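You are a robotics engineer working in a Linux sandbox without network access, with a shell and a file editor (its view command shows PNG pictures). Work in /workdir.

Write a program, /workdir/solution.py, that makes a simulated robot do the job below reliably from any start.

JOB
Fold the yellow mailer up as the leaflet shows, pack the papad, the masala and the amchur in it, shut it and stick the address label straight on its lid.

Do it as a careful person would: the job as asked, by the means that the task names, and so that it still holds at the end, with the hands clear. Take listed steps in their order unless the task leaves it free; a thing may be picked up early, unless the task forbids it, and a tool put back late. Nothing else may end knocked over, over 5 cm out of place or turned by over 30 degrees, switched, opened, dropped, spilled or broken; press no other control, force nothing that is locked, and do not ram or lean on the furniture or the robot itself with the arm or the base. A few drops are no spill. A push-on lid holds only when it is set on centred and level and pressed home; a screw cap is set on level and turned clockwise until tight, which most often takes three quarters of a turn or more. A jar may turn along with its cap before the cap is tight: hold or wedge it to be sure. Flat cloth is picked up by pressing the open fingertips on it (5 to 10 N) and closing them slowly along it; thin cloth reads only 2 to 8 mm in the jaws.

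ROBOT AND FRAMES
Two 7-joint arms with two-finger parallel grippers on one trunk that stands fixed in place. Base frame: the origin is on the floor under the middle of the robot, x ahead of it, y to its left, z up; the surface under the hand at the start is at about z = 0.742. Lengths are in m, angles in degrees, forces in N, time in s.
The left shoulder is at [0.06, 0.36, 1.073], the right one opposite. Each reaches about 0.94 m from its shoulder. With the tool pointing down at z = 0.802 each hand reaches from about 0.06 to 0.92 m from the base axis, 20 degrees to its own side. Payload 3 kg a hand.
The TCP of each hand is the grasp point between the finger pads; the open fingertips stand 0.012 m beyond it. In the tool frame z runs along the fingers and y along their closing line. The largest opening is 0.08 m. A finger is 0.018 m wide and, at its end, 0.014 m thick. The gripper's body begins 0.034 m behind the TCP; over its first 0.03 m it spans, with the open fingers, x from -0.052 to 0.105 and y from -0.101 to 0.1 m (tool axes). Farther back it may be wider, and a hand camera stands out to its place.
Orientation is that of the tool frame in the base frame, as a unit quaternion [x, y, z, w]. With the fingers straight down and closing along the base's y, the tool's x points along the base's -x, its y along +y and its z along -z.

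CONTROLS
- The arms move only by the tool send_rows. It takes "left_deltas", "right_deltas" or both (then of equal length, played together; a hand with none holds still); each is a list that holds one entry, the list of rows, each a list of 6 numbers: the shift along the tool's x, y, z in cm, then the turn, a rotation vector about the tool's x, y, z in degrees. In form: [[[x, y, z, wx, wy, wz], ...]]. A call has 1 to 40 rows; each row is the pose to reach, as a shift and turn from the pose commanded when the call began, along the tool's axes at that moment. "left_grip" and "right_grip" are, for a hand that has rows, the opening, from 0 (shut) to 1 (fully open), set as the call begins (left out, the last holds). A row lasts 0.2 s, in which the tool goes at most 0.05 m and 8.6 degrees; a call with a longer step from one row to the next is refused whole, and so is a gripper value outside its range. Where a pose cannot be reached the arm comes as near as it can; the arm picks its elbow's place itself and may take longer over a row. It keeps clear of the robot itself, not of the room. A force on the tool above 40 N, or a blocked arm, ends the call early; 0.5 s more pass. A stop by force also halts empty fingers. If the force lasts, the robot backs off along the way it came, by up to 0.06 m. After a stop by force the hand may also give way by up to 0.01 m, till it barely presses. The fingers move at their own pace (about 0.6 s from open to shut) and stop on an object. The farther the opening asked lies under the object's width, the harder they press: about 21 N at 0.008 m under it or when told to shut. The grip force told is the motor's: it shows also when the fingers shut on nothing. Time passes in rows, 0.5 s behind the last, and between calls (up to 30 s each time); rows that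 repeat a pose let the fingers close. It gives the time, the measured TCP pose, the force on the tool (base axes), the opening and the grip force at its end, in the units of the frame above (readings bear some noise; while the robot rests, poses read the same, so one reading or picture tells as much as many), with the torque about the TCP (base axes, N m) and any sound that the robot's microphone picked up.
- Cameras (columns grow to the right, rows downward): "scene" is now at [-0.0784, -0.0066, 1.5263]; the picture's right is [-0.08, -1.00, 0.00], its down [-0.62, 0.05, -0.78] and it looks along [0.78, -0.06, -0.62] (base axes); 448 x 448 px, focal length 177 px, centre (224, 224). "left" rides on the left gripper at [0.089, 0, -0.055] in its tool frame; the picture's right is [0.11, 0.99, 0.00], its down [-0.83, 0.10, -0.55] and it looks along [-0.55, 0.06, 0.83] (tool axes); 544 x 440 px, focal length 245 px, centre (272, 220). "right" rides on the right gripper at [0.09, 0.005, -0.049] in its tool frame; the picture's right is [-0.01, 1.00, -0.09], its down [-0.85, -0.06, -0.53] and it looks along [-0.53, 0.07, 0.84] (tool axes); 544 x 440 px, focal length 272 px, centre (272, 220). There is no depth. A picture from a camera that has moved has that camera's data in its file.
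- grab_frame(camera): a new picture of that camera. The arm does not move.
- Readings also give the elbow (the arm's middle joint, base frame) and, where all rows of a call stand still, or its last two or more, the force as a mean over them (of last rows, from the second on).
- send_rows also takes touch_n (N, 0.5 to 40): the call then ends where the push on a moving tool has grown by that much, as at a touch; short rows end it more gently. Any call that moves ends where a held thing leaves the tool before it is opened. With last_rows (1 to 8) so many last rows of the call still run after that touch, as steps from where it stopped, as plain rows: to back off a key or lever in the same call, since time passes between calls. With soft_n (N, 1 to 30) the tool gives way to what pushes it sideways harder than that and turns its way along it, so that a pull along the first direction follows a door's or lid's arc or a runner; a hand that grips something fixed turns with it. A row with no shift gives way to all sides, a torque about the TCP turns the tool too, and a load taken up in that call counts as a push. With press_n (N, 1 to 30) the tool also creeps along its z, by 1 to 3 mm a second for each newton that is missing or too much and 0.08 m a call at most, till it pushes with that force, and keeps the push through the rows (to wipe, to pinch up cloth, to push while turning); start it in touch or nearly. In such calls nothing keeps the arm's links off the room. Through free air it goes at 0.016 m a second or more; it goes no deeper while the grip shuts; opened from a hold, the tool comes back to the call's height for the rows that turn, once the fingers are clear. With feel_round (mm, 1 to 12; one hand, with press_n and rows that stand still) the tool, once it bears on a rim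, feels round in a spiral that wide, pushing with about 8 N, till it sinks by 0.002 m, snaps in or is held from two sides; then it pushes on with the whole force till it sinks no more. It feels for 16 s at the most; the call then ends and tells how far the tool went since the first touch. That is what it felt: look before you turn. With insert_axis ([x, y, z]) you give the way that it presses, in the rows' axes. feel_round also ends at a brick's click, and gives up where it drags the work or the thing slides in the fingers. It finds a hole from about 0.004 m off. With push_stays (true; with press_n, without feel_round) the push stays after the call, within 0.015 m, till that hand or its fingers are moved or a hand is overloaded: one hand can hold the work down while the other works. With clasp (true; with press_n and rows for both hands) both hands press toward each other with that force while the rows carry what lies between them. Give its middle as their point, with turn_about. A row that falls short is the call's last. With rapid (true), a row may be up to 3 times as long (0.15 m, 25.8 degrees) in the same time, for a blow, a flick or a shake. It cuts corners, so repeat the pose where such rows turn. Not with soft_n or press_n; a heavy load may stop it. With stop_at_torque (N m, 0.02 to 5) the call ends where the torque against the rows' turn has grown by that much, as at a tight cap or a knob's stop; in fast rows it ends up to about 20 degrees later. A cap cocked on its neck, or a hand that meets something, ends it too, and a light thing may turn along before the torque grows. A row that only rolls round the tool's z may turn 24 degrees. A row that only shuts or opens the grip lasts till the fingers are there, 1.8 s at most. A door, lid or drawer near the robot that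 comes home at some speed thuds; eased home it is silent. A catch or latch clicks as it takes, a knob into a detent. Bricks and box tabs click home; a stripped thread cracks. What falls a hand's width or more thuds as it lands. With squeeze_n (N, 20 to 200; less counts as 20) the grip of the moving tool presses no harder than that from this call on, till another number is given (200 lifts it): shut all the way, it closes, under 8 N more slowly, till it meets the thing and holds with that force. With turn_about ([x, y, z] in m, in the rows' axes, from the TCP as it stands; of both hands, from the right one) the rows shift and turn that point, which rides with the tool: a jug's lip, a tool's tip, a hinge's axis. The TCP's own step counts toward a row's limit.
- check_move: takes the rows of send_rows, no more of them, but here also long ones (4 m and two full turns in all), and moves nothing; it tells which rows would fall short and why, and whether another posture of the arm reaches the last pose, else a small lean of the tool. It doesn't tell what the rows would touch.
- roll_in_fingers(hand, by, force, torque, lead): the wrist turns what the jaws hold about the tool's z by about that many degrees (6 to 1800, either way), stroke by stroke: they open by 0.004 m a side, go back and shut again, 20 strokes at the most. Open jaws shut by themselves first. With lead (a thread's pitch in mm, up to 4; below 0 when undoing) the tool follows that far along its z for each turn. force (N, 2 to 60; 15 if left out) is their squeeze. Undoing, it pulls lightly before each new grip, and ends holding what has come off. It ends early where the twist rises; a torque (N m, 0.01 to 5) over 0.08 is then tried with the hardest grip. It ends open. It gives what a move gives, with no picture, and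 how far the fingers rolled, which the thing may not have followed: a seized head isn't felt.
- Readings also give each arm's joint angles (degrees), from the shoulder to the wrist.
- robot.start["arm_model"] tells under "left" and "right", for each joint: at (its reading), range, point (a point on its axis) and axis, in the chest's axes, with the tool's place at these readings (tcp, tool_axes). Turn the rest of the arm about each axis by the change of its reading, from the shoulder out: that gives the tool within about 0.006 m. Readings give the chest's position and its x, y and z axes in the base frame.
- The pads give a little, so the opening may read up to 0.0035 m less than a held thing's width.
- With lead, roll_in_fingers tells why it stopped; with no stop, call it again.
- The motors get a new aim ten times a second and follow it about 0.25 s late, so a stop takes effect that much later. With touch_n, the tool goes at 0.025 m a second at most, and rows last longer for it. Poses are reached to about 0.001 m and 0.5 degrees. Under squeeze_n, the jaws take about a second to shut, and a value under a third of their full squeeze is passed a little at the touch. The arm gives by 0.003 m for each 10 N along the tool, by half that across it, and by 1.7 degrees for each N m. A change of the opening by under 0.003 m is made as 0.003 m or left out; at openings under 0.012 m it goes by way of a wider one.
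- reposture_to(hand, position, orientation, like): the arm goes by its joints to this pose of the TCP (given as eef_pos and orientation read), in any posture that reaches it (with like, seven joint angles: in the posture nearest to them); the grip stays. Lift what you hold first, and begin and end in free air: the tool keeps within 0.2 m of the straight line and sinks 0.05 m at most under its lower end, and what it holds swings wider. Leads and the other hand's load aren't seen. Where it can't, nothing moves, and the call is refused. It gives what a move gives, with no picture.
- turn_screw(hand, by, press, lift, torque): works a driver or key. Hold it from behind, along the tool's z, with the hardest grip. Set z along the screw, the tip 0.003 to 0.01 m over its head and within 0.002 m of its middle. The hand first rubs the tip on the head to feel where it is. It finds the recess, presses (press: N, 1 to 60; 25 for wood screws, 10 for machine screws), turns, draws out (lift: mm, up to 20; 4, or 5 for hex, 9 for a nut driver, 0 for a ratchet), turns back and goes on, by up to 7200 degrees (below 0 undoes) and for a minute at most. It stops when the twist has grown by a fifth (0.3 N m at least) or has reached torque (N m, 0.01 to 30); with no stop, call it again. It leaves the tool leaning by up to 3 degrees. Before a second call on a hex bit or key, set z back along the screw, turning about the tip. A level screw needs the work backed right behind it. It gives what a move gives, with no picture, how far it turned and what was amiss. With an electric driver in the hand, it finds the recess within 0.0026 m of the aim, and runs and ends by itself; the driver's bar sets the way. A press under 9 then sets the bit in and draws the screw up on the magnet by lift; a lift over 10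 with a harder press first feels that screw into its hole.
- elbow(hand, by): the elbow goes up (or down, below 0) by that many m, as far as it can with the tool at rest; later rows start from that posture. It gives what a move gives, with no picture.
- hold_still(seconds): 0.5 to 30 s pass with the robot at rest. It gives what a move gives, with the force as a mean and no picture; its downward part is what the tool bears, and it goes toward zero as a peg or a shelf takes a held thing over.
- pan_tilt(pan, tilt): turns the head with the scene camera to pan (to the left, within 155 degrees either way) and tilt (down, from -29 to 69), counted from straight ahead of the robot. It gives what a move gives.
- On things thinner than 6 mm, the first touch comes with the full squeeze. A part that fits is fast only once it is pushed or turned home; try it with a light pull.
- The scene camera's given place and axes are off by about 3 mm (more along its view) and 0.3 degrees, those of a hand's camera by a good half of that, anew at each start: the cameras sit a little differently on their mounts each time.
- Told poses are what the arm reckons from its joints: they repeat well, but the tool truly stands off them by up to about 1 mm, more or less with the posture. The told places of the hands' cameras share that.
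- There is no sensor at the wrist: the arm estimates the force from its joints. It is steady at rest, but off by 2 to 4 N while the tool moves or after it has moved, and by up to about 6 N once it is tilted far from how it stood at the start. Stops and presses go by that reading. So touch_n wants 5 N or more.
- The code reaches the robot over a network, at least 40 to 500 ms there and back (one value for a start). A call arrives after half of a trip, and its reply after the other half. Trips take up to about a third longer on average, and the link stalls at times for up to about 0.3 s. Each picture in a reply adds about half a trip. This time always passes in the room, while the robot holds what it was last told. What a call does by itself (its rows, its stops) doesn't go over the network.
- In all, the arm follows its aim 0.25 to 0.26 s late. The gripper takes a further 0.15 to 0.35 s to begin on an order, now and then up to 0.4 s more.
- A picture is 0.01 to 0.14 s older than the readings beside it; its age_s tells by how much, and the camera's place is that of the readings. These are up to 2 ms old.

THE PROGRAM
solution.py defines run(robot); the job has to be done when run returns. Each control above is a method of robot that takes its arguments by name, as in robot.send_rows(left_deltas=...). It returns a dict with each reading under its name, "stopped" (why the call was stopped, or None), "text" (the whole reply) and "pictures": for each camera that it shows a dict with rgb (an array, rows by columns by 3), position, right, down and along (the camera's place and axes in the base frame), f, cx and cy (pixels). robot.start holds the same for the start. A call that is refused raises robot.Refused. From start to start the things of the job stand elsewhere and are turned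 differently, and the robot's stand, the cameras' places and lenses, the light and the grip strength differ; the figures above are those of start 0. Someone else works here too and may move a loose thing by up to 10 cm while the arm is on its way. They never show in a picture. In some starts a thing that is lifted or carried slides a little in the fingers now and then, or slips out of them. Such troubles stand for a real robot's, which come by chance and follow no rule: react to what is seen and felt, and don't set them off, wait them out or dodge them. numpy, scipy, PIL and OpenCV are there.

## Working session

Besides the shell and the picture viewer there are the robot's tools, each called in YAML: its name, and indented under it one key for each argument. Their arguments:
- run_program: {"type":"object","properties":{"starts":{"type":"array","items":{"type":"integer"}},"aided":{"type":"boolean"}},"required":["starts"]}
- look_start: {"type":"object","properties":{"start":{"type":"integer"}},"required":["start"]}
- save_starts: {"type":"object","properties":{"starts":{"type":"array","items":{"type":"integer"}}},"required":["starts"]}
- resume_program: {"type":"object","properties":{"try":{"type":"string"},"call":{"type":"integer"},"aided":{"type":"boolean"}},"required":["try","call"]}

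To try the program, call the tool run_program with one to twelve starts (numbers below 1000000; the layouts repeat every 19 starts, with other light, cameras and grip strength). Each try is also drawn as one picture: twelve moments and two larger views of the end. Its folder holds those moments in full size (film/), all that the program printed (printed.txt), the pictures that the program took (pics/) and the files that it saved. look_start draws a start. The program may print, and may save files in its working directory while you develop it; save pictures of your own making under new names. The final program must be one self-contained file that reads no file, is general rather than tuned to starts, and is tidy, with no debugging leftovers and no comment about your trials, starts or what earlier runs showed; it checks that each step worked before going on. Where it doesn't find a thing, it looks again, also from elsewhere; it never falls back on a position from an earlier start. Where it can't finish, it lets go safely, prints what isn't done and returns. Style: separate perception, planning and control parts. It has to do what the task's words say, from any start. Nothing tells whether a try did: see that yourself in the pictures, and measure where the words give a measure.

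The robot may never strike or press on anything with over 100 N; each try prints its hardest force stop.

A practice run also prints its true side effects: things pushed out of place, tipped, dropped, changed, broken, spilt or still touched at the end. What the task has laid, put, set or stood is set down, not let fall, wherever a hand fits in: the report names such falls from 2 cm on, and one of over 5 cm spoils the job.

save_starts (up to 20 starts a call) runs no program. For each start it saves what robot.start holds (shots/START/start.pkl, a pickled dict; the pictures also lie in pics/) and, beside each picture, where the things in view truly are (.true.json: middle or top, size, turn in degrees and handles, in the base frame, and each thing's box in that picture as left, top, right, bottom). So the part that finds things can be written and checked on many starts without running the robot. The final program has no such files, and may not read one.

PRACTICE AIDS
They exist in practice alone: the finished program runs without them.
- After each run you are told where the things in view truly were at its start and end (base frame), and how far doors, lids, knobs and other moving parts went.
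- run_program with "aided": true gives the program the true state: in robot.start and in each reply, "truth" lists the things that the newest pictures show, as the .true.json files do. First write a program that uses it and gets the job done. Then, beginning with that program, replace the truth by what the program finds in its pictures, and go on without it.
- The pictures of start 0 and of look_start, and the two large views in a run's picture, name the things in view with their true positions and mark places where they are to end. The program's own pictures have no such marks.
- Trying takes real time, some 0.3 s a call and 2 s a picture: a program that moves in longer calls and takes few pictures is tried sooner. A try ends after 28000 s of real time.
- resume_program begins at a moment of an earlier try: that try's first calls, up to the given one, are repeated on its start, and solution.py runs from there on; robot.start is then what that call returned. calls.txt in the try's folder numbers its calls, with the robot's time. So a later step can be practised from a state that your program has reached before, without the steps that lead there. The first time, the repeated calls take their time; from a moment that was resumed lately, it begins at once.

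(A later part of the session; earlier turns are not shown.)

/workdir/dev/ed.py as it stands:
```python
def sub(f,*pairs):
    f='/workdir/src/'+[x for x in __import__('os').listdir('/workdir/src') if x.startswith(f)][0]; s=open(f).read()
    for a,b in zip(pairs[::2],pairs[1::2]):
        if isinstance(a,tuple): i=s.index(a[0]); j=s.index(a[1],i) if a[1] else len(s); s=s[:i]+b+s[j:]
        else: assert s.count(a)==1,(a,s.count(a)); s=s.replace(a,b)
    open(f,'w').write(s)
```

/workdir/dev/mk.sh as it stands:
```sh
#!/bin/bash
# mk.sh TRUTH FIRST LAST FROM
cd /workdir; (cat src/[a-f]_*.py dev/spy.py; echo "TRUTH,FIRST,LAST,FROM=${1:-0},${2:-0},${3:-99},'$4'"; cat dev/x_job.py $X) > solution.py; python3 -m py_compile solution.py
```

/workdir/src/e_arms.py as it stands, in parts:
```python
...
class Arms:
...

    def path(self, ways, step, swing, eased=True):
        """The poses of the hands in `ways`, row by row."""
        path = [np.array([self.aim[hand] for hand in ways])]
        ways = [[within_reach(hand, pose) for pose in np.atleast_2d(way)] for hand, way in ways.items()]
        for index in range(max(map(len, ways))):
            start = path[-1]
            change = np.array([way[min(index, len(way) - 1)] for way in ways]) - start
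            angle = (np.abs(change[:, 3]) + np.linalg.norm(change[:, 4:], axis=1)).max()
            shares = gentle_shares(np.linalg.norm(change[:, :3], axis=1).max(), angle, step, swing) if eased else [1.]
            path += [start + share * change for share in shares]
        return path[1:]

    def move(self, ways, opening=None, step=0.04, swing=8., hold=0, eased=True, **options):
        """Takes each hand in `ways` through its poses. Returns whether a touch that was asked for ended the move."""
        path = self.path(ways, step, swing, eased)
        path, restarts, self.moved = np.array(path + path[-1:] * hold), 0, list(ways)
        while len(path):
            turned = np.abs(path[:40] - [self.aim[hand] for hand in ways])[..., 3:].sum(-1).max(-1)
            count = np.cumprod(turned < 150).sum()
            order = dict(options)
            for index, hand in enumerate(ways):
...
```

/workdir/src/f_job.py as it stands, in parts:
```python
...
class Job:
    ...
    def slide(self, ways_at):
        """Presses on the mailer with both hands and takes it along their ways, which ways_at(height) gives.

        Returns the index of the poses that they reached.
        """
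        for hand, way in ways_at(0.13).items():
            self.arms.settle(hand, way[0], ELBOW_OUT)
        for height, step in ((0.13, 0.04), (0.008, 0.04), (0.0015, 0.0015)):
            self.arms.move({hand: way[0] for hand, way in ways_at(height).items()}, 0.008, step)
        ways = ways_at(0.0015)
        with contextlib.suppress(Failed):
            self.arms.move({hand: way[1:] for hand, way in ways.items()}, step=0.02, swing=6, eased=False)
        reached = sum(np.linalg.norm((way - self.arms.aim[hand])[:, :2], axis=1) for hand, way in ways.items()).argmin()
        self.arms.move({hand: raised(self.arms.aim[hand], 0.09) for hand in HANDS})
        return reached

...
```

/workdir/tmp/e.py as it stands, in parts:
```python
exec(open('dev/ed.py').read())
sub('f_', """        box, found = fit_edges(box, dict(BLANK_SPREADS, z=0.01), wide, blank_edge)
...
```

```bash
cd /workdir && grep -n "eased" src/*.py | cut -c1-60; python3 - <<'E'
exec(open('dev/ed.py').read())
sub('f_', "step=0.02, swing=6, eased=False)", "step=0.003)      # any faster, the fingers judder")
sub('e_', "def path(self, ways, step, swing, eased=True):","def path(self, ways, step, swing):"," if eased else [1.]","","hold=0, eased=True, **options","hold=0, **options")
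E
grep -n "eased" src/*.py; sed -n '/^def plan_drag/,/^def drag_poses/p' src/d_2layout.py | tail -9; OMP_NUM_THREADS=1 python3 dev/dry2.py 13 2>&1 | tail -3 | cut -c1-250; dev/mk.sh 0 0 99
```

```text
src/a_geometry.py:222:        """The angle to which the crea
src/e_arms.py:73:    def path(self, ways, step, swing, eased
src/e_arms.py:81:            shares = gentle_shares(np.linal
src/e_arms.py:85:    def move(self, ways, opening=None, step
src/e_arms.py:87:        path = self.path(ways, step, swing,
src/f_job.py:300:            self.arms.move({hand: way[1:] f
src/f_job.py:358:            box = self.track(back=4)       
src/a_geometry.py:222:        """The angle to which the creased front wall springs back; each side wall draws it more upright."""
src/e_arms.py:87:        path = self.path(ways, step, swing, eased)
src/f_job.py:358:            box = self.track(back=4)        # unless it is held down, a half creased blank rocks onto its lid
        return cost + sum(1.5 * (ball_gap(carton, balls).min(1) < 0.012) for carton in cartons.values())

    best = np.concatenate([costs(some) for some in np.array_split(corners, 40)]).argmin()
    way = np.array(between(corners[best], (90, 90, 0.2)))
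    way = way[np.r_[True, np.abs(np.diff(way, axis=0)).sum(1) > 1e-6]]
    return np.c_[set_out(way, -PIVOT[None])[:, 0, :2], way[:, 2]]


def drag_poses(box, way, height):
    path = self.path(ways, step, swing, eased)
                                        ^^^^^
NameError: name 'eased' is not defined. Did you mean: 'raised'?
```

run_program:
  starts: [87,93,102,103,104,105,106,107,108,110]
  aided: true

```text
start 87: the program ran to its end; ended at 2 s after 2 calls; force stops 0; side effects: none; picture: runs/095_start87/film.png
truly, at the start (base frame, m): yellow mailer middle [0.6, -0.261, 0.74], turned 27.0 degrees; papad middle [0.69, 0.031, 0.748], turned 87.0 degrees; yellow mailer inside top [0.599, -0.257, 0.741], turned 27.0 degrees; masala middle [0.817, 0.105, 0.749], turned -166.0 degrees; amchur middle [0.78, -0.087, 0.748], turned 135.0 degrees; address label middle [0.629, -0.625, 0.814], turned -101.0 degrees; yellow mailer right lid wing middle [0.614, -0.074, 0.74], turned to 0.0 degrees (shut 90.0, open 0.0); yellow mailer left front ear middle [0.541, -0.38, 0.74], turned to -0.0 degrees (shut 90.0, open 0.0); yellow mailer left inner wall middle [0.442, -0.341, 0.74], turned to -0.0 degrees (shut 90.0, open 0.0); yellow mailer left wall top middle [0.47, -0.327, 0.74], turned to -0.0 degrees (shut 90.0, open 0.0); yellow mailer left outer wall middle [0.497, -0.313, 0.74], turned to -0.0 degrees (shut 90.0, open 0.0); yellow mailer tuck flap middle [0.494, -0.05, 0.74], turned to -0.0 degrees (shut 90.0, open 0.0); yellow mailer right back ear middle [0.66, -0.142, 0.74], turned to 0.0 degrees (shut 90.0, open 0.0); yellow mailer lid middle [0.528, -0.118, 0.74], turned to -0.0 degrees (shut 90.0, open 0.0); yellow mailer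 front wall middle [0.637, -0.333, 0.74], turned to 0.0 degrees (shut 90.0, open 0.0); yellow mailer left back ear middle [0.469, -0.238, 0.74], turned to 0.0 degrees (shut 90.0, open 0.0)
truly, at the end (base frame, m): yellow mailer middle [0.6, -0.261, 0.74], turned 27.0 degrees; papad middle [0.69, 0.031, 0.748], turned 87.0 degrees; yellow mailer inside top [0.599, -0.257, 0.741], turned 27.0 degrees; masala middle [0.817, 0.105, 0.749], turned -166.0 degrees; amchur middle [0.78, -0.087, 0.748], turned 135.0 degrees; address label middle [0.629, -0.625, 0.814], turned -101.0 degrees; yellow mailer right lid wing middle [0.614, -0.074, 0.74], turned to 0.0 degrees (shut 90.0, open 0.0); yellow mailer left front ear middle [0.541, -0.38, 0.74], turned to -0.0 degrees (shut 90.0, open 0.0); yellow mailer left inner wall middle [0.442, -0.341, 0.74], turned to -0.0 degrees (shut 90.0, open 0.0); yellow mailer left wall top middle [0.47, -0.327, 0.74], turned to -0.0 degrees (shut 90.0, open 0.0); yellow mailer left outer wall middle [0.497, -0.313, 0.74], turned to -0.0 degrees (shut 90.0, open 0.0); yellow mailer tuck flap middle [0.494, -0.05, 0.74], turned to -0.0 degrees (shut 90.0, open 0.0); yellow mailer right back ear middle [0.66, -0.142, 0.74], turned to 0.0 degrees (shut 90.0, open 0.0); yellow mailer lid middle [0.528, -0.118, 0.74], turned to -0.0 degrees (shut 90.0, open 0.0); yellow mailer front wall middle [0.637, -0.333, 0.74], turned to 0.0 degrees (shut 90.0, open 0.0); yellow mailer left back ear middle [0.469, -0.238, 0.74], turned to 0.0 degrees (shut 90.0, open 0.0)
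truly, parts that move: yellow mailer right lid wing turns from 90 (shut) to 0 (open) degrees: 0 at the start, 0 to 0 on the way, 0 at the end; yellow mailer left front ear turns from 90 (shut) to 0 (open) degrees: -0 at the start, -0 to -0 on the way, -0 at the end; yellow mailer left inner wall turns from 90 (shut) to 0 (open) degrees: -0 at the start, -0 to -0 on the way, -0 at the end; yellow mailer left wall top turns from 90 (shut) to 0 (open) degrees: -0 at the start, -0 to -0 on the way, -0 at the end; yellow mailer left outer wall turns from 90 (shut) to 0 (open) degrees: -0 at the start, -0 to -0 on the way, -0 at the end; yellow mailer tuck flap turns from 90 (shut) to 0 (open) degrees: -0 at the start, -0 to -0 on the way, -0 at the end; yellow mailer right back ear turns from 90 (shut) to 0 (open) degrees: 0 at the start, 0 to 0 on the way, 0 at the end; yellow mailer lid turns from 90 (shut) to 0 (open) degrees: -0 at the start, -0 to -0 on the way, -0 at the end

start 93: the program ran to its end; ended at 1 s after 2 calls; force stops 0; side effects: none; picture: runs/095_start93/film.png
truly, at the start (base frame, m): yellow mailer middle [0.421, -0.297, 0.748], turned -85.0 degrees; papad middle [0.637, -0.011, 0.756], turned -112.0 degrees; yellow mailer inside top [0.426, -0.297, 0.749], turned -85.0 degrees; masala middle [0.548, -0.099, 0.757], turned 20.0 degrees; amchur middle [0.563, 0.06, 0.757], turned -123.0 degrees; address label middle [0.411, -0.587, 0.822], turned -130.0 degrees; yellow mailer right front ear middle [0.349, -0.416, 0.748], turned to -0.0 degrees (shut 90.0, open 0.0); yellow mailer right outer wall middle [0.432, -0.417, 0.748], turned to -0.0 degrees (shut 90.0, open 0.0); yellow mailer right wall top middle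 [0.435, -0.449, 0.748], turned to -0.0 degrees (shut 90.0, open 0.0); yellow mailer right inner wall middle [0.437, -0.48, 0.748], turned to -0.0 degrees (shut 90.0, open 0.0); yellow mailer right back ear middle [0.513, -0.402, 0.748], turned to 0.0 degrees (shut 90.0, open 0.0); yellow mailer front wall middle [0.338, -0.305, 0.748], turned to 0.0 degrees (shut 90.0, open 0.0); label feeder middle [0.446, -0.617, 0.784], turned -130.0 degrees; yellow mailer back wall middle [0.505, -0.29, 0.748], turned to -0.0 degrees (shut 90.0, open 0.0); yellow mailer right lid wing middle [0.596, -0.384, 0.748], turned to 0.0 degrees (shut 90.0, open 0.0); yellow mailer left inner wall middle [0.405, -0.114, 0.748], turned to -0.0 degrees (shut 90.0, open 0.0)
truly, at the end (base frame, m): yellow mailer middle [0.421, -0.297, 0.748], turned -85.0 degrees; papad middle [0.637, -0.011, 0.756], turned -112.0 degrees; yellow mailer inside top [0.426, -0.297, 0.749], turned -85.0 degrees; masala middle [0.548, -0.099, 0.757], turned 20.0 degrees; amchur middle [0.563, 0.06, 0.757], turned -123.0 degrees; address label middle [0.411, -0.587, 0.822], turned -130.0 degrees; yellow mailer right front ear middle [0.349, -0.416, 0.748], turned to -0.0 degrees (shut 90.0, open 0.0); yellow mailer right outer wall middle [0.432, -0.417, 0.748], turned to -0.0 degrees (shut 90.0, open 0.0); yellow mailer right wall top middle [0.435, -0.449, 0.748], turned to -0.0 degrees (shut 90.0, open 0.0); yellow mailer right inner wall middle [0.437, -0.48, 0.748], turned to -0.0 degrees (shut 90.0, open 0.0); yellow mailer right back ear middle [0.513, -0.402, 0.748], turned to 0.0 degrees (shut 90.0, open 0.0); yellow mailer front wall middle [0.338, -0.305, 0.748], turned to 0.0 degrees (shut 90.0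, open 0.0); label feeder middle [0.446, -0.617, 0.784], turned -130.0 degrees; yellow mailer back wall middle [0.505, -0.29, 0.748], turned to -0.0 degrees (shut 90.0, open 0.0); yellow mailer right lid wing middle [0.596, -0.384, 0.748], turned to 0.0 degrees (shut 90.0, open 0.0); yellow mailer left inner wall middle [0.405, -0.114, 0.748], turned to -0.0 degrees (shut 90.0, open 0.0)
truly, parts that move: yellow mailer right front ear turns from 90 (shut) to 0 (open) degrees: -0 at the start, -0 to -0 on the way, -0 at the end; yellow mailer right outer wall turns from 90 (shut) to 0 (open) degrees: -0 at the start, -0 to -0 on the way, -0 at the end; yellow mailer right wall top turns from 90 (shut) to 0 (open) degrees: -0 at the start, -0 to -0 on the way, -0 at the end; yellow mailer right inner wall turns from 90 (shut) to 0 (open) degrees: -0 at the start, -0 to -0 on the way, -0 at the end; yellow mailer right back ear turns from 90 (shut) to 0 (open) degrees: 0 at the start, 0 to 0 on the way, 0 at the end; yellow mailer front wall turns from 90 (shut) to 0 (open) degrees: 0 at the start, 0 to 0 on the way, 0 at the end; yellow mailer back wall turns from 90 (shut) to 0 (open) degrees: -0 at the start, -0 to -0 on the way, -0 at the end; yellow mailer right lid wing turns from 90 (shut) to 0 (open) degrees: 0 at the start, 0 to 0 on the way, 0 at the end

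start 102: the program ran to its end; ended at 2 s after 2 calls; force stops 0; side effects: none; picture: runs/095_start102/film.png
truly, at the start (base frame, m): yellow mailer middle [0.618, -0.074, 0.737], turned -139.0 degrees; papad middle [0.834, 0.245, 0.745], turned -178.0 degrees; yellow mailer inside top [0.621, -0.077, 0.738], turned -139.0 degrees; masala middle [0.527, 0.329, 0.745], turned -19.0 degrees; amchur middle [0.623, 0.155, 0.745], turned -63.0 degrees; address label middle [0.81, -0.421, 0.811], turned -82.0 degrees; yellow mailer right back ear middle [0.597, -0.207, 0.737], turned to 0.0 degrees (shut 90.0, open 0.0); yellow mailer right lid wing middle [0.662, -0.267, 0.737], turned to -0.0 degrees (shut 90.0, open 0.0); yellow mailer right inner wall middle [0.482, -0.193, 0.737], turned to 0.0 degrees (shut 90.0, open 0.0); yellow mailer right wall top middle [0.507, -0.171, 0.737], turned to 0.0 degrees (shut 90.0, open 0.0); yellow mailer right outer wall middle [0.533, -0.149, 0.737], turned to -0.0 degrees (shut 90.0, open 0.0); yellow mailer back wall middle [0.676, -0.14, 0.737], turned to 0.0 degrees (shut 90.0, open 0.0); yellow mailer lid middle [0.733, -0.204, 0.737], turned to 0.0 degrees (shut 90.0, open 0.0); yellow mailer tuck flap middle [0.787, -0.266, 0.737], turned to -0.0 degrees (shut 90.0, open 0.0); yellow mailer right front ear middle [0.483, -0.077, 0.737], turned to -0.0 degrees (shut 90.0, open 0.0); yellow mailer left lid wing middle [0.803, -0.143, 0.737], turned to -0.0 degrees (shut 90.0, open 0.0)
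truly, at the end (base frame, m): yellow mailer middle [0.618, -0.074, 0.737], turned -139.0 degrees; papad middle [0.834, 0.245, 0.745], turned -178.0 degrees; yellow mailer inside top [0.621, -0.077, 0.738], turned -139.0 degrees; masala middle [0.527, 0.329, 0.745], turned -19.0 degrees; amchur middle [0.623, 0.155, 0.745], turned -63.0 degrees; address label middle [0.81, -0.421, 0.811], turned -82.0 degrees; yellow mailer right back ear middle [0.597, -0.207, 0.737], turned to 0.0 degrees (shut 90.0, open 0.0); yellow mailer right lid wing middle [0.662, -0.267, 0.737], turned to -0.0 degrees (shut 90.0, open 0.0); yellow mailer right inner wall middle [0.482, -0.193, 0.737], turned to 0.0 degrees (shut 90.0, open 0.0); yellow mailer right wall top middle [0.507, -0.171, 0.737], turned to 0.0 degrees (shut 90.0, open 0.0); yellow mailer right outer wall middle [0.533, -0.149, 0.737], turned to -0.0 degrees (shut 90.0, open 0.0); yellow mailer back wall middle [0.676, -0.14, 0.737], turned to 0.0 degrees (shut 90.0, open 0.0); yellow mailer lid middle [0.733, -0.204, 0.737], turned to 0.0 degrees (shut 90.0, open 0.0); yellow mailer tuck flap middle [0.787, -0.266, 0.737], turned to -0.0 degrees (shut 90.0, open 0.0); yellow mailer right front ear middle [0.483, -0.077, 0.737], turned to -0.0 degrees (shut 90.0, open 0.0); yellow mailer left lid wing middle [0.803, -0.143, 0.737], turned to -0.0 degrees (shut 90.0, open 0.0)
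truly, parts that move: yellow mailer right back ear turns from 90 (shut) to 0 (open) degrees: 0 at the start, 0 to 0 on the way, 0 at the end; yellow mailer right lid wing turns from 90 (shut) to 0 (open) degrees: -0 at the start, -0 to -0 on the way, -0 at the end; yellow mailer right inner wall turns from 90 (shut) to 0 (open) degrees: 0 at the start, 0 to 0 on the way, 0 at the end; yellow mailer right wall top turns from 90 (shut) to 0 (open) degrees: 0 at the start, 0 to 0 on the way, 0 at the end; yellow mailer right outer wall turns from 90 (shut) to 0 (open) degrees: -0 at the start, -0 to -0 on the way, -0 at the end; yellow mailer back wall turns from 90 (shut) to 0 (open) degrees: 0 at the start, 0 to 0 on the way, 0 at the end; yellow mailer lid turns from 90 (shut) to 0 (open) degrees: 0 at the start, 0 to 0 on the way, 0 at the end; yellow mailer tuck flap turns from 90 (shut) to 0 (open) degrees: -0 at the start, -0 to -0 on the way, -0 at the end

start 103: the program ran to its end; ended at 1 s after 2 calls; force stops 0; side effects: none; picture: runs/095_start103/film.png
truly, at the start (base frame, m): yellow mailer middle [0.551, 0.026, 0.733], turned -74.0 degrees; papad middle [0.637, 0.236, 0.741], turned -68.0 degrees; yellow mailer inside top [0.555, 0.027, 0.735], turned -74.0 degrees; masala middle [0.648, 0.404, 0.742], turned 126.0 degrees; amchur middle [0.548, 0.358, 0.742], turned -1.0 degrees; address label middle [0.659, -0.322, 0.807], turned -44.0 degrees; yellow mailer right front ear middle [0.503, -0.095, 0.733], turned to -0.0 degrees (shut 90.0, open 0.0); yellow mailer left inner wall middle [0.502, 0.19, 0.733], turned to -0.0 degrees (shut 90.0, open 0.0); yellow mailer front wall middle [0.473, 0.003, 0.733], turned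 to 0.0 degrees (shut 90.0, open 0.0); yellow mailer right outer wall middle [0.582, -0.08, 0.733], turned to -0.0 degrees (shut 90.0, open 0.0); yellow mailer left wall top middle [0.511, 0.161, 0.733], turned to -0.0 degrees (shut 90.0, open 0.0); yellow mailer right wall top middle [0.591, -0.109, 0.733], turned to -0.0 degrees (shut 90.0, open 0.0); yellow mailer right inner wall middle [0.599, -0.138, 0.733], turned to -0.0 degrees (shut 90.0, open 0.0); yellow mailer left outer wall middle [0.52, 0.131, 0.733], turned to -0.0 degrees (shut 90.0, open 0.0); yellow mailer left back ear middle [0.599, 0.146, 0.733], turned to 0.0 degrees (shut 90.0, open 0.0); yellow mailer left front ear middle [0.445, 0.101, 0.733], turned to -0.0 degrees (shut 90.0, open 0.0)
truly, at the end (base frame, m): yellow mailer middle [0.551, 0.026, 0.733], turned -74.0 degrees; papad middle [0.637, 0.236, 0.741], turned -68.0 degrees; yellow mailer inside top [0.555, 0.027, 0.735], turned -74.0 degrees; masala middle [0.648, 0.404, 0.742], turned 126.0 degrees; amchur middle [0.548, 0.358, 0.742], turned -1.0 degrees; address label middle [0.659, -0.322, 0.807], turned -44.0 degrees; yellow mailer right front ear middle [0.503, -0.095, 0.733], turned to -0.0 degrees (shut 90.0, open 0.0); yellow mailer left inner wall middle [0.502, 0.19, 0.733], turned to -0.0 degrees (shut 90.0, open 0.0); yellow mailer front wall middle [0.473, 0.003, 0.733], turned to 0.0 degrees (shut 90.0, open 0.0); yellow mailer right outer wall middle [0.582, -0.08, 0.733], turned to -0.0 degrees (shut 90.0, open 0.0); yellow mailer left wall top middle [0.511, 0.161, 0.733], turned to -0.0 degrees (shut 90.0, open 0.0); yellow mailer right wall top middle [0.591, -0.109, 0.733], turned to -0.0 degrees (shut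 90.0, open 0.0); yellow mailer right inner wall middle [0.599, -0.138, 0.733], turned to -0.0 degrees (shut 90.0, open 0.0); yellow mailer left outer wall middle [0.52, 0.131, 0.733], turned to -0.0 degrees (shut 90.0, open 0.0); yellow mailer left back ear middle [0.599, 0.146, 0.733], turned to 0.0 degrees (shut 90.0, open 0.0); yellow mailer left front ear middle [0.445, 0.101, 0.733], turned to -0.0 degrees (shut 90.0, open 0.0)
truly, parts that move: yellow mailer right front ear turns from 90 (shut) to 0 (open) degrees: -0 at the start, -0 to -0 on the way, -0 at the end; yellow mailer left inner wall turns from 90 (shut) to 0 (open) degrees: -0 at the start, -0 to -0 on the way, -0 at the end; yellow mailer front wall turns from 90 (shut) to 0 (open) degrees: 0 at the start, 0 to 0 on the way, 0 at the end; yellow mailer right outer wall turns from 90 (shut) to 0 (open) degrees: -0 at the start, -0 to -0 on the way, -0 at the end; yellow mailer left wall top turns from 90 (shut) to 0 (open) degrees: -0 at the start, -0 to -0 on the way, -0 at the end; yellow mailer right wall top turns from 90 (shut) to 0 (open) degrees: -0 at the start, -0 to -0 on the way, -0 at the end; yellow mailer right inner wall turns from 90 (shut) to 0 (open) degrees: -0 at the start, -0 to -0 on the way, -0 at the end; yellow mailer left outer wall turns from 90 (shut) to 0 (open) degrees: -0 at the start, -0 to -0 on the way, -0 at the end

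start 104: the program ran to its end; ended at 1 s after 2 calls; force stops 0; side effects: none; picture: runs/095_start104/film.png
truly, at the start (base frame, m): yellow mailer middle [0.451, -0.283, 0.737], turned -119.0 degrees; papad middle [0.514, 0.102, 0.744], turned 157.0 degrees; yellow mailer inside top [0.455, -0.285, 0.738], turned -119.0 degrees; masala middle [0.525, -0.001, 0.745], turned -111.0 degrees; amchur middle [0.764, -0.08, 0.746], turned 90.0 degrees; address label middle [0.633, -0.643, 0.811], turned -130.0 degrees; yellow mailer right back ear middle [0.474, -0.414, 0.737], turned to 0.0 degrees (shut 90.0, open 0.0); yellow mailer right wall top middle [0.381, -0.412, 0.737], turned to -0.0 degrees (shut 90.0, open 0.0); yellow mailer right outer wall middle [0.397, -0.383, 0.737], turned to -0.0 degrees (shut 90.0, open 0.0); yellow mailer right inner wall middle [0.365, -0.44, 0.737], turned to -0.0 degrees (shut 90.0, open 0.0); yellow mailer right lid wing middle [0.553, -0.446, 0.737], turned to 0.0 degrees (shut 90.0, open 0.0); yellow mailer back wall middle [0.525, -0.323, 0.737], turned to -0.0 degrees (shut 90.0, open 0.0); yellow mailer right front ear middle [0.329, -0.335, 0.737], turned to -0.0 degrees (shut 90.0, open 0.0); yellow mailer lid middle [0.598, -0.363, 0.737], turned to -0.0 degrees (shut 90.0, open 0.0); yellow mailer left inner wall middle [0.538, -0.125, 0.737], turned to -0.0 degrees (shut 90.0, open 0.0); yellow mailer left wall top middle [0.522, -0.154, 0.737], turned to -0.0 degrees (shut 90.0, open 0.0)
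truly, at the end (base frame, m): yellow mailer middle [0.451, -0.283, 0.737], turned -119.0 degrees; papad middle [0.514, 0.102, 0.744], turned 157.0 degrees; yellow mailer inside top [0.455, -0.285, 0.738], turned -119.0 degrees; masala middle [0.525, -0.001, 0.745], turned -111.0 degrees; amchur middle [0.764, -0.08, 0.746], turned 90.0 degrees; address label middle [0.633, -0.643, 0.811], turned -130.0 degrees; yellow mailer right back ear middle [0.474, -0.414, 0.737], turned to 0.0 degrees (shut 90.0, open 0.0); yellow mailer right wall top middle [0.381, -0.412, 0.737], turned to -0.0 degrees (shut 90.0, open 0.0); yellow mailer right outer wall middle [0.397, -0.383, 0.737], turned to -0.0 degrees (shut 90.0, open 0.0); yellow mailer right inner wall middle [0.365, -0.44, 0.737], turned to -0.0 degrees (shut 90.0, open 0.0); yellow mailer right lid wing middle [0.553, -0.446, 0.737], turned to 0.0 degrees (shut 90.0, open 0.0); yellow mailer back wall middle [0.525, -0.323, 0.737], turned to -0.0 degrees (shut 90.0, open 0.0); yellow mailer right front ear middle [0.329, -0.335, 0.737], turned to -0.0 degrees (shut 90.0, open 0.0); yellow mailer lid middle [0.598, -0.363, 0.737], turned to -0.0 degrees (shut 90.0, open 0.0); yellow mailer left inner wall middle [0.538, -0.125, 0.737], turned to -0.0 degrees (shut 90.0, open 0.0); yellow mailer left wall top middle [0.522, -0.154, 0.737], turned to -0.0 degrees (shut 90.0, open 0.0)
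truly, parts that move: yellow mailer right back ear turns from 90 (shut) to 0 (open) degrees: 0 at the start, 0 to 0 on the way, 0 at the end; yellow mailer right wall top turns from 90 (shut) to 0 (open) degrees: -0 at the start, -0 to -0 on the way, -0 at the end; yellow mailer right outer wall turns from 90 (shut) to 0 (open) degrees: -0 at the start, -0 to -0 on the way, -0 at the end; yellow mailer right inner wall turns from 90 (shut) to 0 (open) degrees: -0 at the start, -0 to -0 on the way, -0 at the end; yellow mailer right lid wing turns from 90 (shut) to 0 (open) degrees: 0 at the start, 0 to 0 on the way, 0 at the end; yellow mailer back wall turns from 90 (shut) to 0 (open) degrees: -0 at the start, -0 to -0 on the way, -0 at the end; yellow mailer right front ear turns from 90 (shut) to 0 (open) degrees: -0 at the start, -0 to -0 on the way, -0 at the end; yellow mailer lid turns from 90 (shut) to 0 (open) degrees: -0 at the start, -0 to -0 on the way, -0 at the end

start 105: the program ran to its end; ended at 1 s after 2 calls; force stops 0; side effects: none; picture: runs/095_start105/film.png
truly, at the start (base frame, m): yellow mailer middle [0.453, -0.186, 0.732], turned -55.0 degrees; papad middle [0.606, 0.092, 0.739], turned 74.0 degrees; yellow mailer inside top [0.457, -0.184, 0.734], turned -55.0 degrees; masala middle [0.515, 0.133, 0.741], turned -119.0 degrees; amchur middle [0.669, 0.17, 0.741], turned 61.0 degrees; address label middle [0.511, -0.513, 0.806], turned -90.0 degrees; yellow mailer right wall top middle [0.539, -0.308, 0.732], turned to -0.0 degrees (shut 90.0, open 0.0); yellow mailer right outer wall middle [0.52, -0.28, 0.732], turned to -0.0 degrees (shut 90.0, open 0.0); yellow mailer right inner wall middle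 [0.558, -0.335, 0.732], turned to -0.0 degrees (shut 90.0, open 0.0); yellow mailer right front ear middle [0.446, -0.32, 0.732], turned to -0.0 degrees (shut 90.0, open 0.0); yellow mailer right back ear middle [0.582, -0.224, 0.732], turned to 0.0 degrees (shut 90.0, open 0.0); label feeder middle [0.556, -0.514, 0.768], turned -90.0 degrees; yellow mailer front wall middle [0.384, -0.235, 0.732], turned to 0.0 degrees (shut 90.0, open 0.0); yellow mailer back wall middle [0.523, -0.137, 0.732], turned to -0.0 degrees (shut 90.0, open 0.0); yellow mailer left lid wing middle [0.536, -0.011, 0.732], turned to 0.0 degrees (shut 90.0, open 0.0); yellow mailer tuck flap middle [0.656, -0.043, 0.732], turned to -0.0 degrees (shut 90.0, open 0.0)
truly, at the end (base frame, m): yellow mailer middle [0.453, -0.186, 0.732], turned -55.0 degrees; papad middle [0.606, 0.092, 0.739], turned 74.0 degrees; yellow mailer inside top [0.457, -0.184, 0.734], turned -55.0 degrees; masala middle [0.515, 0.133, 0.741], turned -119.0 degrees; amchur middle [0.669, 0.17, 0.741], turned 61.0 degrees; address label middle [0.511, -0.513, 0.806], turned -90.0 degrees; yellow mailer right wall top middle [0.539, -0.308, 0.732], turned to -0.0 degrees (shut 90.0, open 0.0); yellow mailer right outer wall middle [0.52, -0.28, 0.732], turned to -0.0 degrees (shut 90.0, open 0.0); yellow mailer right inner wall middle [0.558, -0.335, 0.732], turned to -0.0 degrees (shut 90.0, open 0.0); yellow mailer right front ear middle [0.446, -0.32, 0.732], turned to -0.0 degrees (shut 90.0, open 0.0); yellow mailer right back ear middle [0.582, -0.224, 0.732], turned to 0.0 degrees (shut 90.0, open 0.0); label feeder middle [0.556, -0.514, 0.768], turned -90.0 degrees; yellow mailer front wall middle [0.384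, -0.235, 0.732], turned to 0.0 degrees (shut 90.0, open 0.0); yellow mailer back wall middle [0.523, -0.137, 0.732], turned to -0.0 degrees (shut 90.0, open 0.0); yellow mailer left lid wing middle [0.536, -0.011, 0.732], turned to 0.0 degrees (shut 90.0, open 0.0); yellow mailer tuck flap middle [0.656, -0.043, 0.732], turned to -0.0 degrees (shut 90.0, open 0.0)
truly, parts that move: yellow mailer right wall top turns from 90 (shut) to 0 (open) degrees: -0 at the start, -0 to -0 on the way, -0 at the end; yellow mailer right outer wall turns from 90 (shut) to 0 (open) degrees: -0 at the start, -0 to -0 on the way, -0 at the end; yellow mailer right inner wall turns from 90 (shut) to 0 (open) degrees: -0 at the start, -0 to -0 on the way, -0 at the end; yellow mailer right front ear turns from 90 (shut) to 0 (open) degrees: -0 at the start, -0 to -0 on the way, -0 at the end; yellow mailer right back ear turns from 90 (shut) to 0 (open) degrees: 0 at the start, 0 to 0 on the way, 0 at the end; yellow mailer front wall turns from 90 (shut) to 0 (open) degrees: 0 at the start, 0 to 0 on the way, 0 at the end; yellow mailer back wall turns from 90 (shut) to 0 (open) degrees: -0 at the start, -0 to -0 on the way, -0 at the end; yellow mailer left lid wing turns from 90 (shut) to 0 (open) degrees: 0 at the start, 0 to 0 on the way, 0 at the end

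start 106: the program ran to its end; ended at 1 s after 2 calls; force stops 0; side effects: none; picture: runs/095_start106/film.png
truly, at the start (base frame, m): yellow mailer middle [0.6, -0.261, 0.74], turned 27.0 degrees; papad middle [0.69, 0.031, 0.748], turned 87.0 degrees; yellow mailer inside top [0.599, -0.257, 0.741], turned 27.0 degrees; masala middle [0.817, 0.105, 0.749], turned -166.0 degrees; amchur middle [0.78, -0.087, 0.748], turned 135.0 degrees; address label middle [0.629, -0.625, 0.814], turned -101.0 degrees; yellow mailer tuck flap middle [0.494, -0.05, 0.74], turned to -0.0 degrees (shut 90.0, open 0.0); yellow mailer right lid wing middle [0.614, -0.074, 0.74], turned to 0.0 degrees (shut 90.0, open 0.0); yellow mailer lid middle [0.528, -0.118, 0.74], turned to -0.0 degrees (shut 90.0, open 0.0); yellow mailer left inner wall middle [0.442, -0.341, 0.74], turned to -0.0 degrees (shut 90.0, open 0.0); yellow mailer left wall top middle [0.47, -0.327, 0.74], turned to -0.0 degrees (shut 90.0, open 0.0); yellow mailer left outer wall middle [0.497, -0.313, 0.74], turned to -0.0 degrees (shut 90.0, open 0.0); yellow mailer left front ear middle [0.541, -0.38, 0.74], turned to -0.0 degrees (shut 90.0, open 0.0); yellow mailer right back ear middle [0.66, -0.142, 0.74], turned to 0.0 degrees (shut 90.0, open 0.0); yellow mailer left lid wing middle [0.442, -0.161, 0.74], turned to 0.0 degrees (shut 90.0, open 0.0); yellow mailer left back ear middle [0.469, -0.238, 0.74], turned to 0.0 degrees (shut 90.0, open 0.0)
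truly, at the end (base frame, m): yellow mailer middle [0.6, -0.261, 0.74], turned 27.0 degrees; papad middle [0.69, 0.031, 0.748], turned 87.0 degrees; yellow mailer inside top [0.599, -0.257, 0.741], turned 27.0 degrees; masala middle [0.817, 0.105, 0.749], turned -166.0 degrees; amchur middle [0.78, -0.087, 0.748], turned 135.0 degrees; address label middle [0.629, -0.625, 0.814], turned -101.0 degrees; yellow mailer tuck flap middle [0.494, -0.05, 0.74], turned to -0.0 degrees (shut 90.0, open 0.0); yellow mailer right lid wing middle [0.614, -0.074, 0.74], turned to 0.0 degrees (shut 90.0, open 0.0); yellow mailer lid middle [0.528, -0.118, 0.74], turned to -0.0 degrees (shut 90.0, open 0.0); yellow mailer left inner wall middle [0.442, -0.341, 0.74], turned to -0.0 degrees (shut 90.0, open 0.0); yellow mailer left wall top middle [0.47, -0.327, 0.74], turned to -0.0 degrees (shut 90.0, open 0.0); yellow mailer left outer wall middle [0.497, -0.313, 0.74], turned to -0.0 degrees (shut 90.0, open 0.0); yellow mailer left front ear middle [0.541, -0.38, 0.74], turned to -0.0 degrees (shut 90.0, open 0.0); yellow mailer right back ear middle [0.66, -0.142, 0.74], turned to 0.0 degrees (shut 90.0, open 0.0); yellow mailer left lid wing middle [0.442, -0.161, 0.74], turned to 0.0 degrees (shut 90.0, open 0.0); yellow mailer left back ear middle [0.469, -0.238, 0.74], turned to 0.0 degrees (shut 90.0, open 0.0)
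truly, parts that move: yellow mailer tuck flap turns from 90 (shut) to 0 (open) degrees: -0 at the start, -0 to -0 on the way, -0 at the end; yellow mailer right lid wing turns from 90 (shut) to 0 (open) degrees: 0 at the start, 0 to 0 on the way, 0 at the end; yellow mailer lid turns from 90 (shut) to 0 (open) degrees: -0 at the start, -0 to -0 on the way, -0 at the end; yellow mailer left inner wall turns from 90 (shut) to 0 (open) degrees: -0 at the start, -0 to -0 on the way, -0 at the end; yellow mailer left wall top turns from 90 (shut) to 0 (open) degrees: -0 at the start, -0 to -0 on the way, -0 at the end; yellow mailer left outer wall turns from 90 (shut) to 0 (open) degrees: -0 at the start, -0 to -0 on the way, -0 at the end; yellow mailer left front ear turns from 90 (shut) to 0 (open) degrees: -0 at the start, -0 to -0 on the way, -0 at the end; yellow mailer right back ear turns from 90 (shut) to 0 (open) degrees: 0 at the start, 0 to 0 on the way, 0 at the end

start 107: the program ran to its end; ended at 1 s after 2 calls; force stops 0; side effects: none; picture: runs/095_start107/film.png
truly, at the start (base frame, m): yellow mailer middle [0.499, 0.002, 0.74], turned -89.0 degrees; papad middle [0.478, 0.264, 0.748], turned 58.0 degrees; yellow mailer inside top [0.503, 0.002, 0.742], turned -89.0 degrees; masala middle [0.614, 0.383, 0.749], turned -118.0 degrees; amchur middle [0.48, 0.421, 0.749], turned 93.0 degrees; address label middle [0.695, -0.302, 0.814], turned -103.0 degrees; yellow mailer right wall top middle [0.503, -0.15, 0.74], turned to -0.0 degrees (shut 90.0, open 0.0); yellow mailer right outer wall middle [0.503, -0.12, 0.74], turned to -0.0 degrees (shut 90.0, open 0.0); yellow mailer right inner wall middle [0.504,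 -0.179, 0.74], turned to 0.0 degrees (shut 90.0, open 0.0); yellow mailer left inner wall middle [0.495, 0.184, 0.74], turned to -0.0 degrees (shut 90.0, open 0.0); yellow mailer right back ear middle [0.579, -0.11, 0.74], turned to 0.0 degrees (shut 90.0, open 0.0); yellow mailer right front ear middle [0.426, -0.114, 0.74], turned to -0.0 degrees (shut 90.0, open 0.0); yellow mailer left wall top middle [0.495, 0.154, 0.74], turned to -0.0 degrees (shut 90.0, open 0.0); yellow mailer right lid wing middle [0.657, -0.097, 0.74], turned to 0.0 degrees (shut 90.0, open 0.0); yellow mailer back wall middle [0.578, 0.004, 0.74], turned to -0.0 degrees (shut 90.0, open 0.0); yellow mailer left outer wall middle [0.496, 0.124, 0.74], turned to -0.0 degrees (shut 90.0, open 0.0)
truly, at the end (base frame, m): yellow mailer middle [0.499, 0.002, 0.74], turned -89.0 degrees; papad middle [0.478, 0.264, 0.748], turned 58.0 degrees; yellow mailer inside top [0.503, 0.002, 0.742], turned -89.0 degrees; masala middle [0.614, 0.383, 0.749], turned -118.0 degrees; amchur middle [0.48, 0.421, 0.749], turned 93.0 degrees; address label middle [0.695, -0.302, 0.814], turned -103.0 degrees; yellow mailer right wall top middle [0.503, -0.15, 0.74], turned to -0.0 degrees (shut 90.0, open 0.0); yellow mailer right outer wall middle [0.503, -0.12, 0.74], turned to -0.0 degrees (shut 90.0, open 0.0); yellow mailer right inner wall middle [0.504, -0.179, 0.74], turned to 0.0 degrees (shut 90.0, open 0.0); yellow mailer left inner wall middle [0.495, 0.184, 0.74], turned to -0.0 degrees (shut 90.0, open 0.0); yellow mailer right back ear middle [0.579, -0.11, 0.74], turned to 0.0 degrees (shut 90.0, open 0.0); yellow mailer right front ear middle [0.426, -0.114, 0.74], turned to -0.0 degrees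 (shut 90.0, open 0.0); yellow mailer left wall top middle [0.495, 0.154, 0.74], turned to -0.0 degrees (shut 90.0, open 0.0); yellow mailer right lid wing middle [0.657, -0.097, 0.74], turned to 0.0 degrees (shut 90.0, open 0.0); yellow mailer back wall middle [0.578, 0.004, 0.74], turned to -0.0 degrees (shut 90.0, open 0.0); yellow mailer left outer wall middle [0.496, 0.124, 0.74], turned to -0.0 degrees (shut 90.0, open 0.0)
truly, parts that move: yellow mailer right wall top turns from 90 (shut) to 0 (open) degrees: -0 at the start, -0 to -0 on the way, -0 at the end; yellow mailer right outer wall turns from 90 (shut) to 0 (open) degrees: -0 at the start, -0 to -0 on the way, -0 at the end; yellow mailer right inner wall turns from 90 (shut) to 0 (open) degrees: 0 at the start, 0 to 0 on the way, 0 at the end; yellow mailer left inner wall turns from 90 (shut) to 0 (open) degrees: -0 at the start, -0 to -0 on the way, -0 at the end; yellow mailer right back ear turns from 90 (shut) to 0 (open) degrees: 0 at the start, 0 to 0 on the way, 0 at the end; yellow mailer right front ear turns from 90 (shut) to 0 (open) degrees: -0 at the start, -0 to -0 on the way, -0 at the end; yellow mailer left wall top turns from 90 (shut) to 0 (open) degrees: -0 at the start, -0 to -0 on the way, -0 at the end; yellow mailer right lid wing turns from 90 (shut) to 0 (open) degrees: 0 at the start, 0 to 0 on the way, 0 at the end

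start 108: the program ran to its end; ended at 2 s after 2 calls; force stops 0; side effects: none; picture: runs/095_start108/film.png
truly, at the start (base frame, m): yellow mailer middle [0.721, -0.014, 0.733], turned 64.0 degrees; papad middle [0.802, 0.336, 0.741], turned 59.0 degrees; yellow mailer inside top [0.717, -0.012, 0.735], turned 64.0 degrees; masala middle [0.71, 0.343, 0.742], turned -147.0 degrees; amchur middle [0.718, 0.25, 0.742], turned -22.0 degrees; address label middle [0.636, -0.282, 0.807], turned -111.0 degrees; yellow mailer left wall top middle [0.659, -0.143, 0.733], turned to -0.0 degrees (shut 90.0, open 0.0); yellow mailer left inner wall middle [0.646, -0.17, 0.733], turned to 0.0 degrees (shut 90.0, open 0.0); yellow mailer left outer wall middle [0.672, -0.116, 0.733], turned to -0.0 degrees (shut 90.0, open 0.0); yellow mailer left back ear middle [0.605, -0.074, 0.733], turned to 0.0 degrees (shut 90.0, open 0.0); label feeder middle [0.678, -0.299, 0.769], turned -111.0 degrees; yellow mailer left front ear middle [0.746, -0.142, 0.733], turned to -0.0 degrees (shut 90.0, open 0.0); yellow mailer left lid wing middle [0.537, -0.03, 0.733], turned to 0.0 degrees (shut 90.0, open 0.0); yellow mailer right lid wing middle [0.618, 0.14, 0.733], turned to 0.0 degrees (shut 90.0, open 0.0); yellow mailer back wall middle [0.649, 0.021, 0.733], turned to -0.0 degrees (shut 90.0, open 0.0); yellow mailer front wall middle [0.793, -0.048, 0.733], turned to 0.0 degrees (shut 90.0, open 0.0)
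truly, at the end (base frame, m): yellow mailer middle [0.721, -0.014, 0.733], turned 64.0 degrees; papad middle [0.802, 0.336, 0.741], turned 59.0 degrees; yellow mailer inside top [0.717, -0.012, 0.735], turned 64.0 degrees; masala middle [0.71, 0.343, 0.742], turned -147.0 degrees; amchur middle [0.718, 0.25, 0.742], turned -22.0 degrees; address label middle [0.636, -0.282, 0.807], turned -111.0 degrees; yellow mailer left wall top middle [0.659, -0.143, 0.733], turned to -0.0 degrees (shut 90.0, open 0.0); yellow mailer left inner wall middle [0.646, -0.17, 0.733], turned to 0.0 degrees (shut 90.0, open 0.0); yellow mailer left outer wall middle [0.672, -0.116, 0.733], turned to -0.0 degrees (shut 90.0, open 0.0); yellow mailer left back ear middle [0.605, -0.074, 0.733], turned to 0.0 degrees (shut 90.0, open 0.0); label feeder middle [0.678, -0.299, 0.769], turned -111.0 degrees; yellow mailer left front ear middle [0.746, -0.142, 0.733], turned to -0.0 degrees (shut 90.0, open 0.0); yellow mailer left lid wing middle [0.537, -0.03, 0.733], turned to 0.0 degrees (shut 90.0, open 0.0); yellow mailer right lid wing middle [0.618, 0.14, 0.733], turned to 0.0 degrees (shut 90.0, open 0.0); yellow mailer back wall middle [0.649, 0.021, 0.733], turned to -0.0 degrees (shut 90.0, open 0.0); yellow mailer front wall middle [0.793, -0.048, 0.733], turned to 0.0 degrees (shut 90.0, open 0.0)
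truly, parts that move: yellow mailer left wall top turns from 90 (shut) to 0 (open) degrees: -0 at the start, -0 to -0 on the way, -0 at the end; yellow mailer left inner wall turns from 90 (shut) to 0 (open) degrees: 0 at the start, 0 to 0 on the way, 0 at the end; yellow mailer left outer wall turns from 90 (shut) to 0 (open) degrees: -0 at the start, -0 to -0 on the way, -0 at the end; yellow mailer left back ear turns from 90 (shut) to 0 (open) degrees: 0 at the start, 0 to 0 on the way, 0 at the end; yellow mailer left front ear turns from 90 (shut) to 0 (open) degrees: -0 at the start, -0 to -0 on the way, -0 at the end; yellow mailer left lid wing turns from 90 (shut) to 0 (open) degrees: 0 at the start, 0 to 0 on the way, 0 at the end; yellow mailer right lid wing turns from 90 (shut) to 0 (open) degrees: 0 at the start, 0 to 0 on the way, 0 at the end; yellow mailer back wall turns from 90 (shut) to 0 (open) degrees: -0 at the start, -0 to -0 on the way, -0 at the end

start 110: the program ran to its end; ended at 1 s after 2 calls; force stops 0; side effects: none; picture: runs/095_start110/film.png
truly, at the start (base frame, m): yellow mailer middle [0.492, -0.24, 0.749], turned 34.0 degrees; papad middle [0.432, 0.181, 0.757], turned 159.0 degrees; yellow mailer inside top [0.489, -0.236, 0.751], turned 34.0 degrees; masala middle [0.62, 0.139, 0.757], turned -125.0 degrees; amchur middle [0.61, 0.037, 0.758], turned -157.0 degrees; address label middle [0.507, -0.499, 0.823], turned -143.0 degrees; yellow mailer left front ear middle [0.443, -0.369, 0.749], turned to -0.0 degrees (shut 90.0, open 0.0); yellow mailer left outer wall middle [0.393, -0.307, 0.749], turned to -0.0 degrees (shut 90.0, open 0.0); label feeder middle [0.535, -0.535, 0.785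], turned -143.0 degrees; yellow mailer left wall top middle [0.369, -0.324, 0.749], turned to -0.0 degrees (shut 90.0, open 0.0); yellow mailer front wall middle [0.537, -0.306, 0.749], turned to 0.0 degrees (shut 90.0, open 0.0); yellow mailer left inner wall middle [0.345, -0.34, 0.749], turned to 0.0 degrees (shut 90.0, open 0.0); yellow mailer left back ear middle [0.354, -0.239, 0.749], turned to 0.0 degrees (shut 90.0, open 0.0); yellow mailer back wall middle [0.446, -0.174, 0.749], turned to -0.0 degrees (shut 90.0, open 0.0); yellow mailer right front ear middle [0.629, -0.241, 0.749], turned to -0.0 degrees (shut 90.0, open 0.0); yellow mailer right lid wing middle [0.485, -0.052, 0.749], turned to 0.0 degrees (shut 90.0, open 0.0)
truly, at the end (base frame, m): yellow mailer middle [0.492, -0.24, 0.749], turned 34.0 degrees; papad middle [0.432, 0.181, 0.757], turned 159.0 degrees; yellow mailer inside top [0.489, -0.236, 0.751], turned 34.0 degrees; masala middle [0.62, 0.139, 0.757], turned -125.0 degrees; amchur middle [0.61, 0.037, 0.758], turned -157.0 degrees; address label middle [0.507, -0.499, 0.823], turned -143.0 degrees; yellow mailer left front ear middle [0.443, -0.369, 0.749], turned to -0.0 degrees (shut 90.0, open 0.0); yellow mailer left outer wall middle [0.393, -0.307, 0.749], turned to -0.0 degrees (shut 90.0, open 0.0); label feeder middle [0.535, -0.535, 0.785], turned -143.0 degrees; yellow mailer left wall top middle [0.369, -0.324, 0.749], turned to -0.0 degrees (shut 90.0, open 0.0); yellow mailer front wall middle [0.537, -0.306, 0.749], turned to 0.0 degrees (shut 90.0, open 0.0); yellow mailer left inner wall middle [0.345, -0.34, 0.749], turned to 0.0 degrees (shut 90.0, open 0.0); yellow mailer left back ear middle [0.354,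 -0.239, 0.749], turned to 0.0 degrees (shut 90.0, open 0.0); yellow mailer back wall middle [0.446, -0.174, 0.749], turned to -0.0 degrees (shut 90.0, open 0.0); yellow mailer right front ear middle [0.629, -0.241, 0.749], turned to -0.0 degrees (shut 90.0, open 0.0); yellow mailer right lid wing middle [0.485, -0.052, 0.749], turned to 0.0 degrees (shut 90.0, open 0.0)
truly, parts that move: yellow mailer left front ear turns from 90 (shut) to 0 (open) degrees: -0 at the start, -0 to -0 on the way, -0 at the end; yellow mailer left outer wall turns from 90 (shut) to 0 (open) degrees: -0 at the start, -0 to -0 on the way, -0 at the end; yellow mailer left wall top turns from 90 (shut) to 0 (open) degrees: -0 at the start, -0 to -0 on the way, -0 at the end; yellow mailer front wall turns from 90 (shut) to 0 (open) degrees: 0 at the start, 0 to 0 on the way, 0 at the end; yellow mailer left inner wall turns from 90 (shut) to 0 (open) degrees: 0 at the start, 0 to 0 on the way, 0 at the end; yellow mailer left back ear turns from 90 (shut) to 0 (open) degrees: 0 at the start, 0 to 0 on the way, 0 at the end; yellow mailer back wall turns from 90 (shut) to 0 (open) degrees: -0 at the start, -0 to -0 on the way, -0 at the end; yellow mailer right front ear turns from 90 (shut) to 0 (open) degrees: -0 at the start, -0 to -0 on the way, -0 at the end
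```

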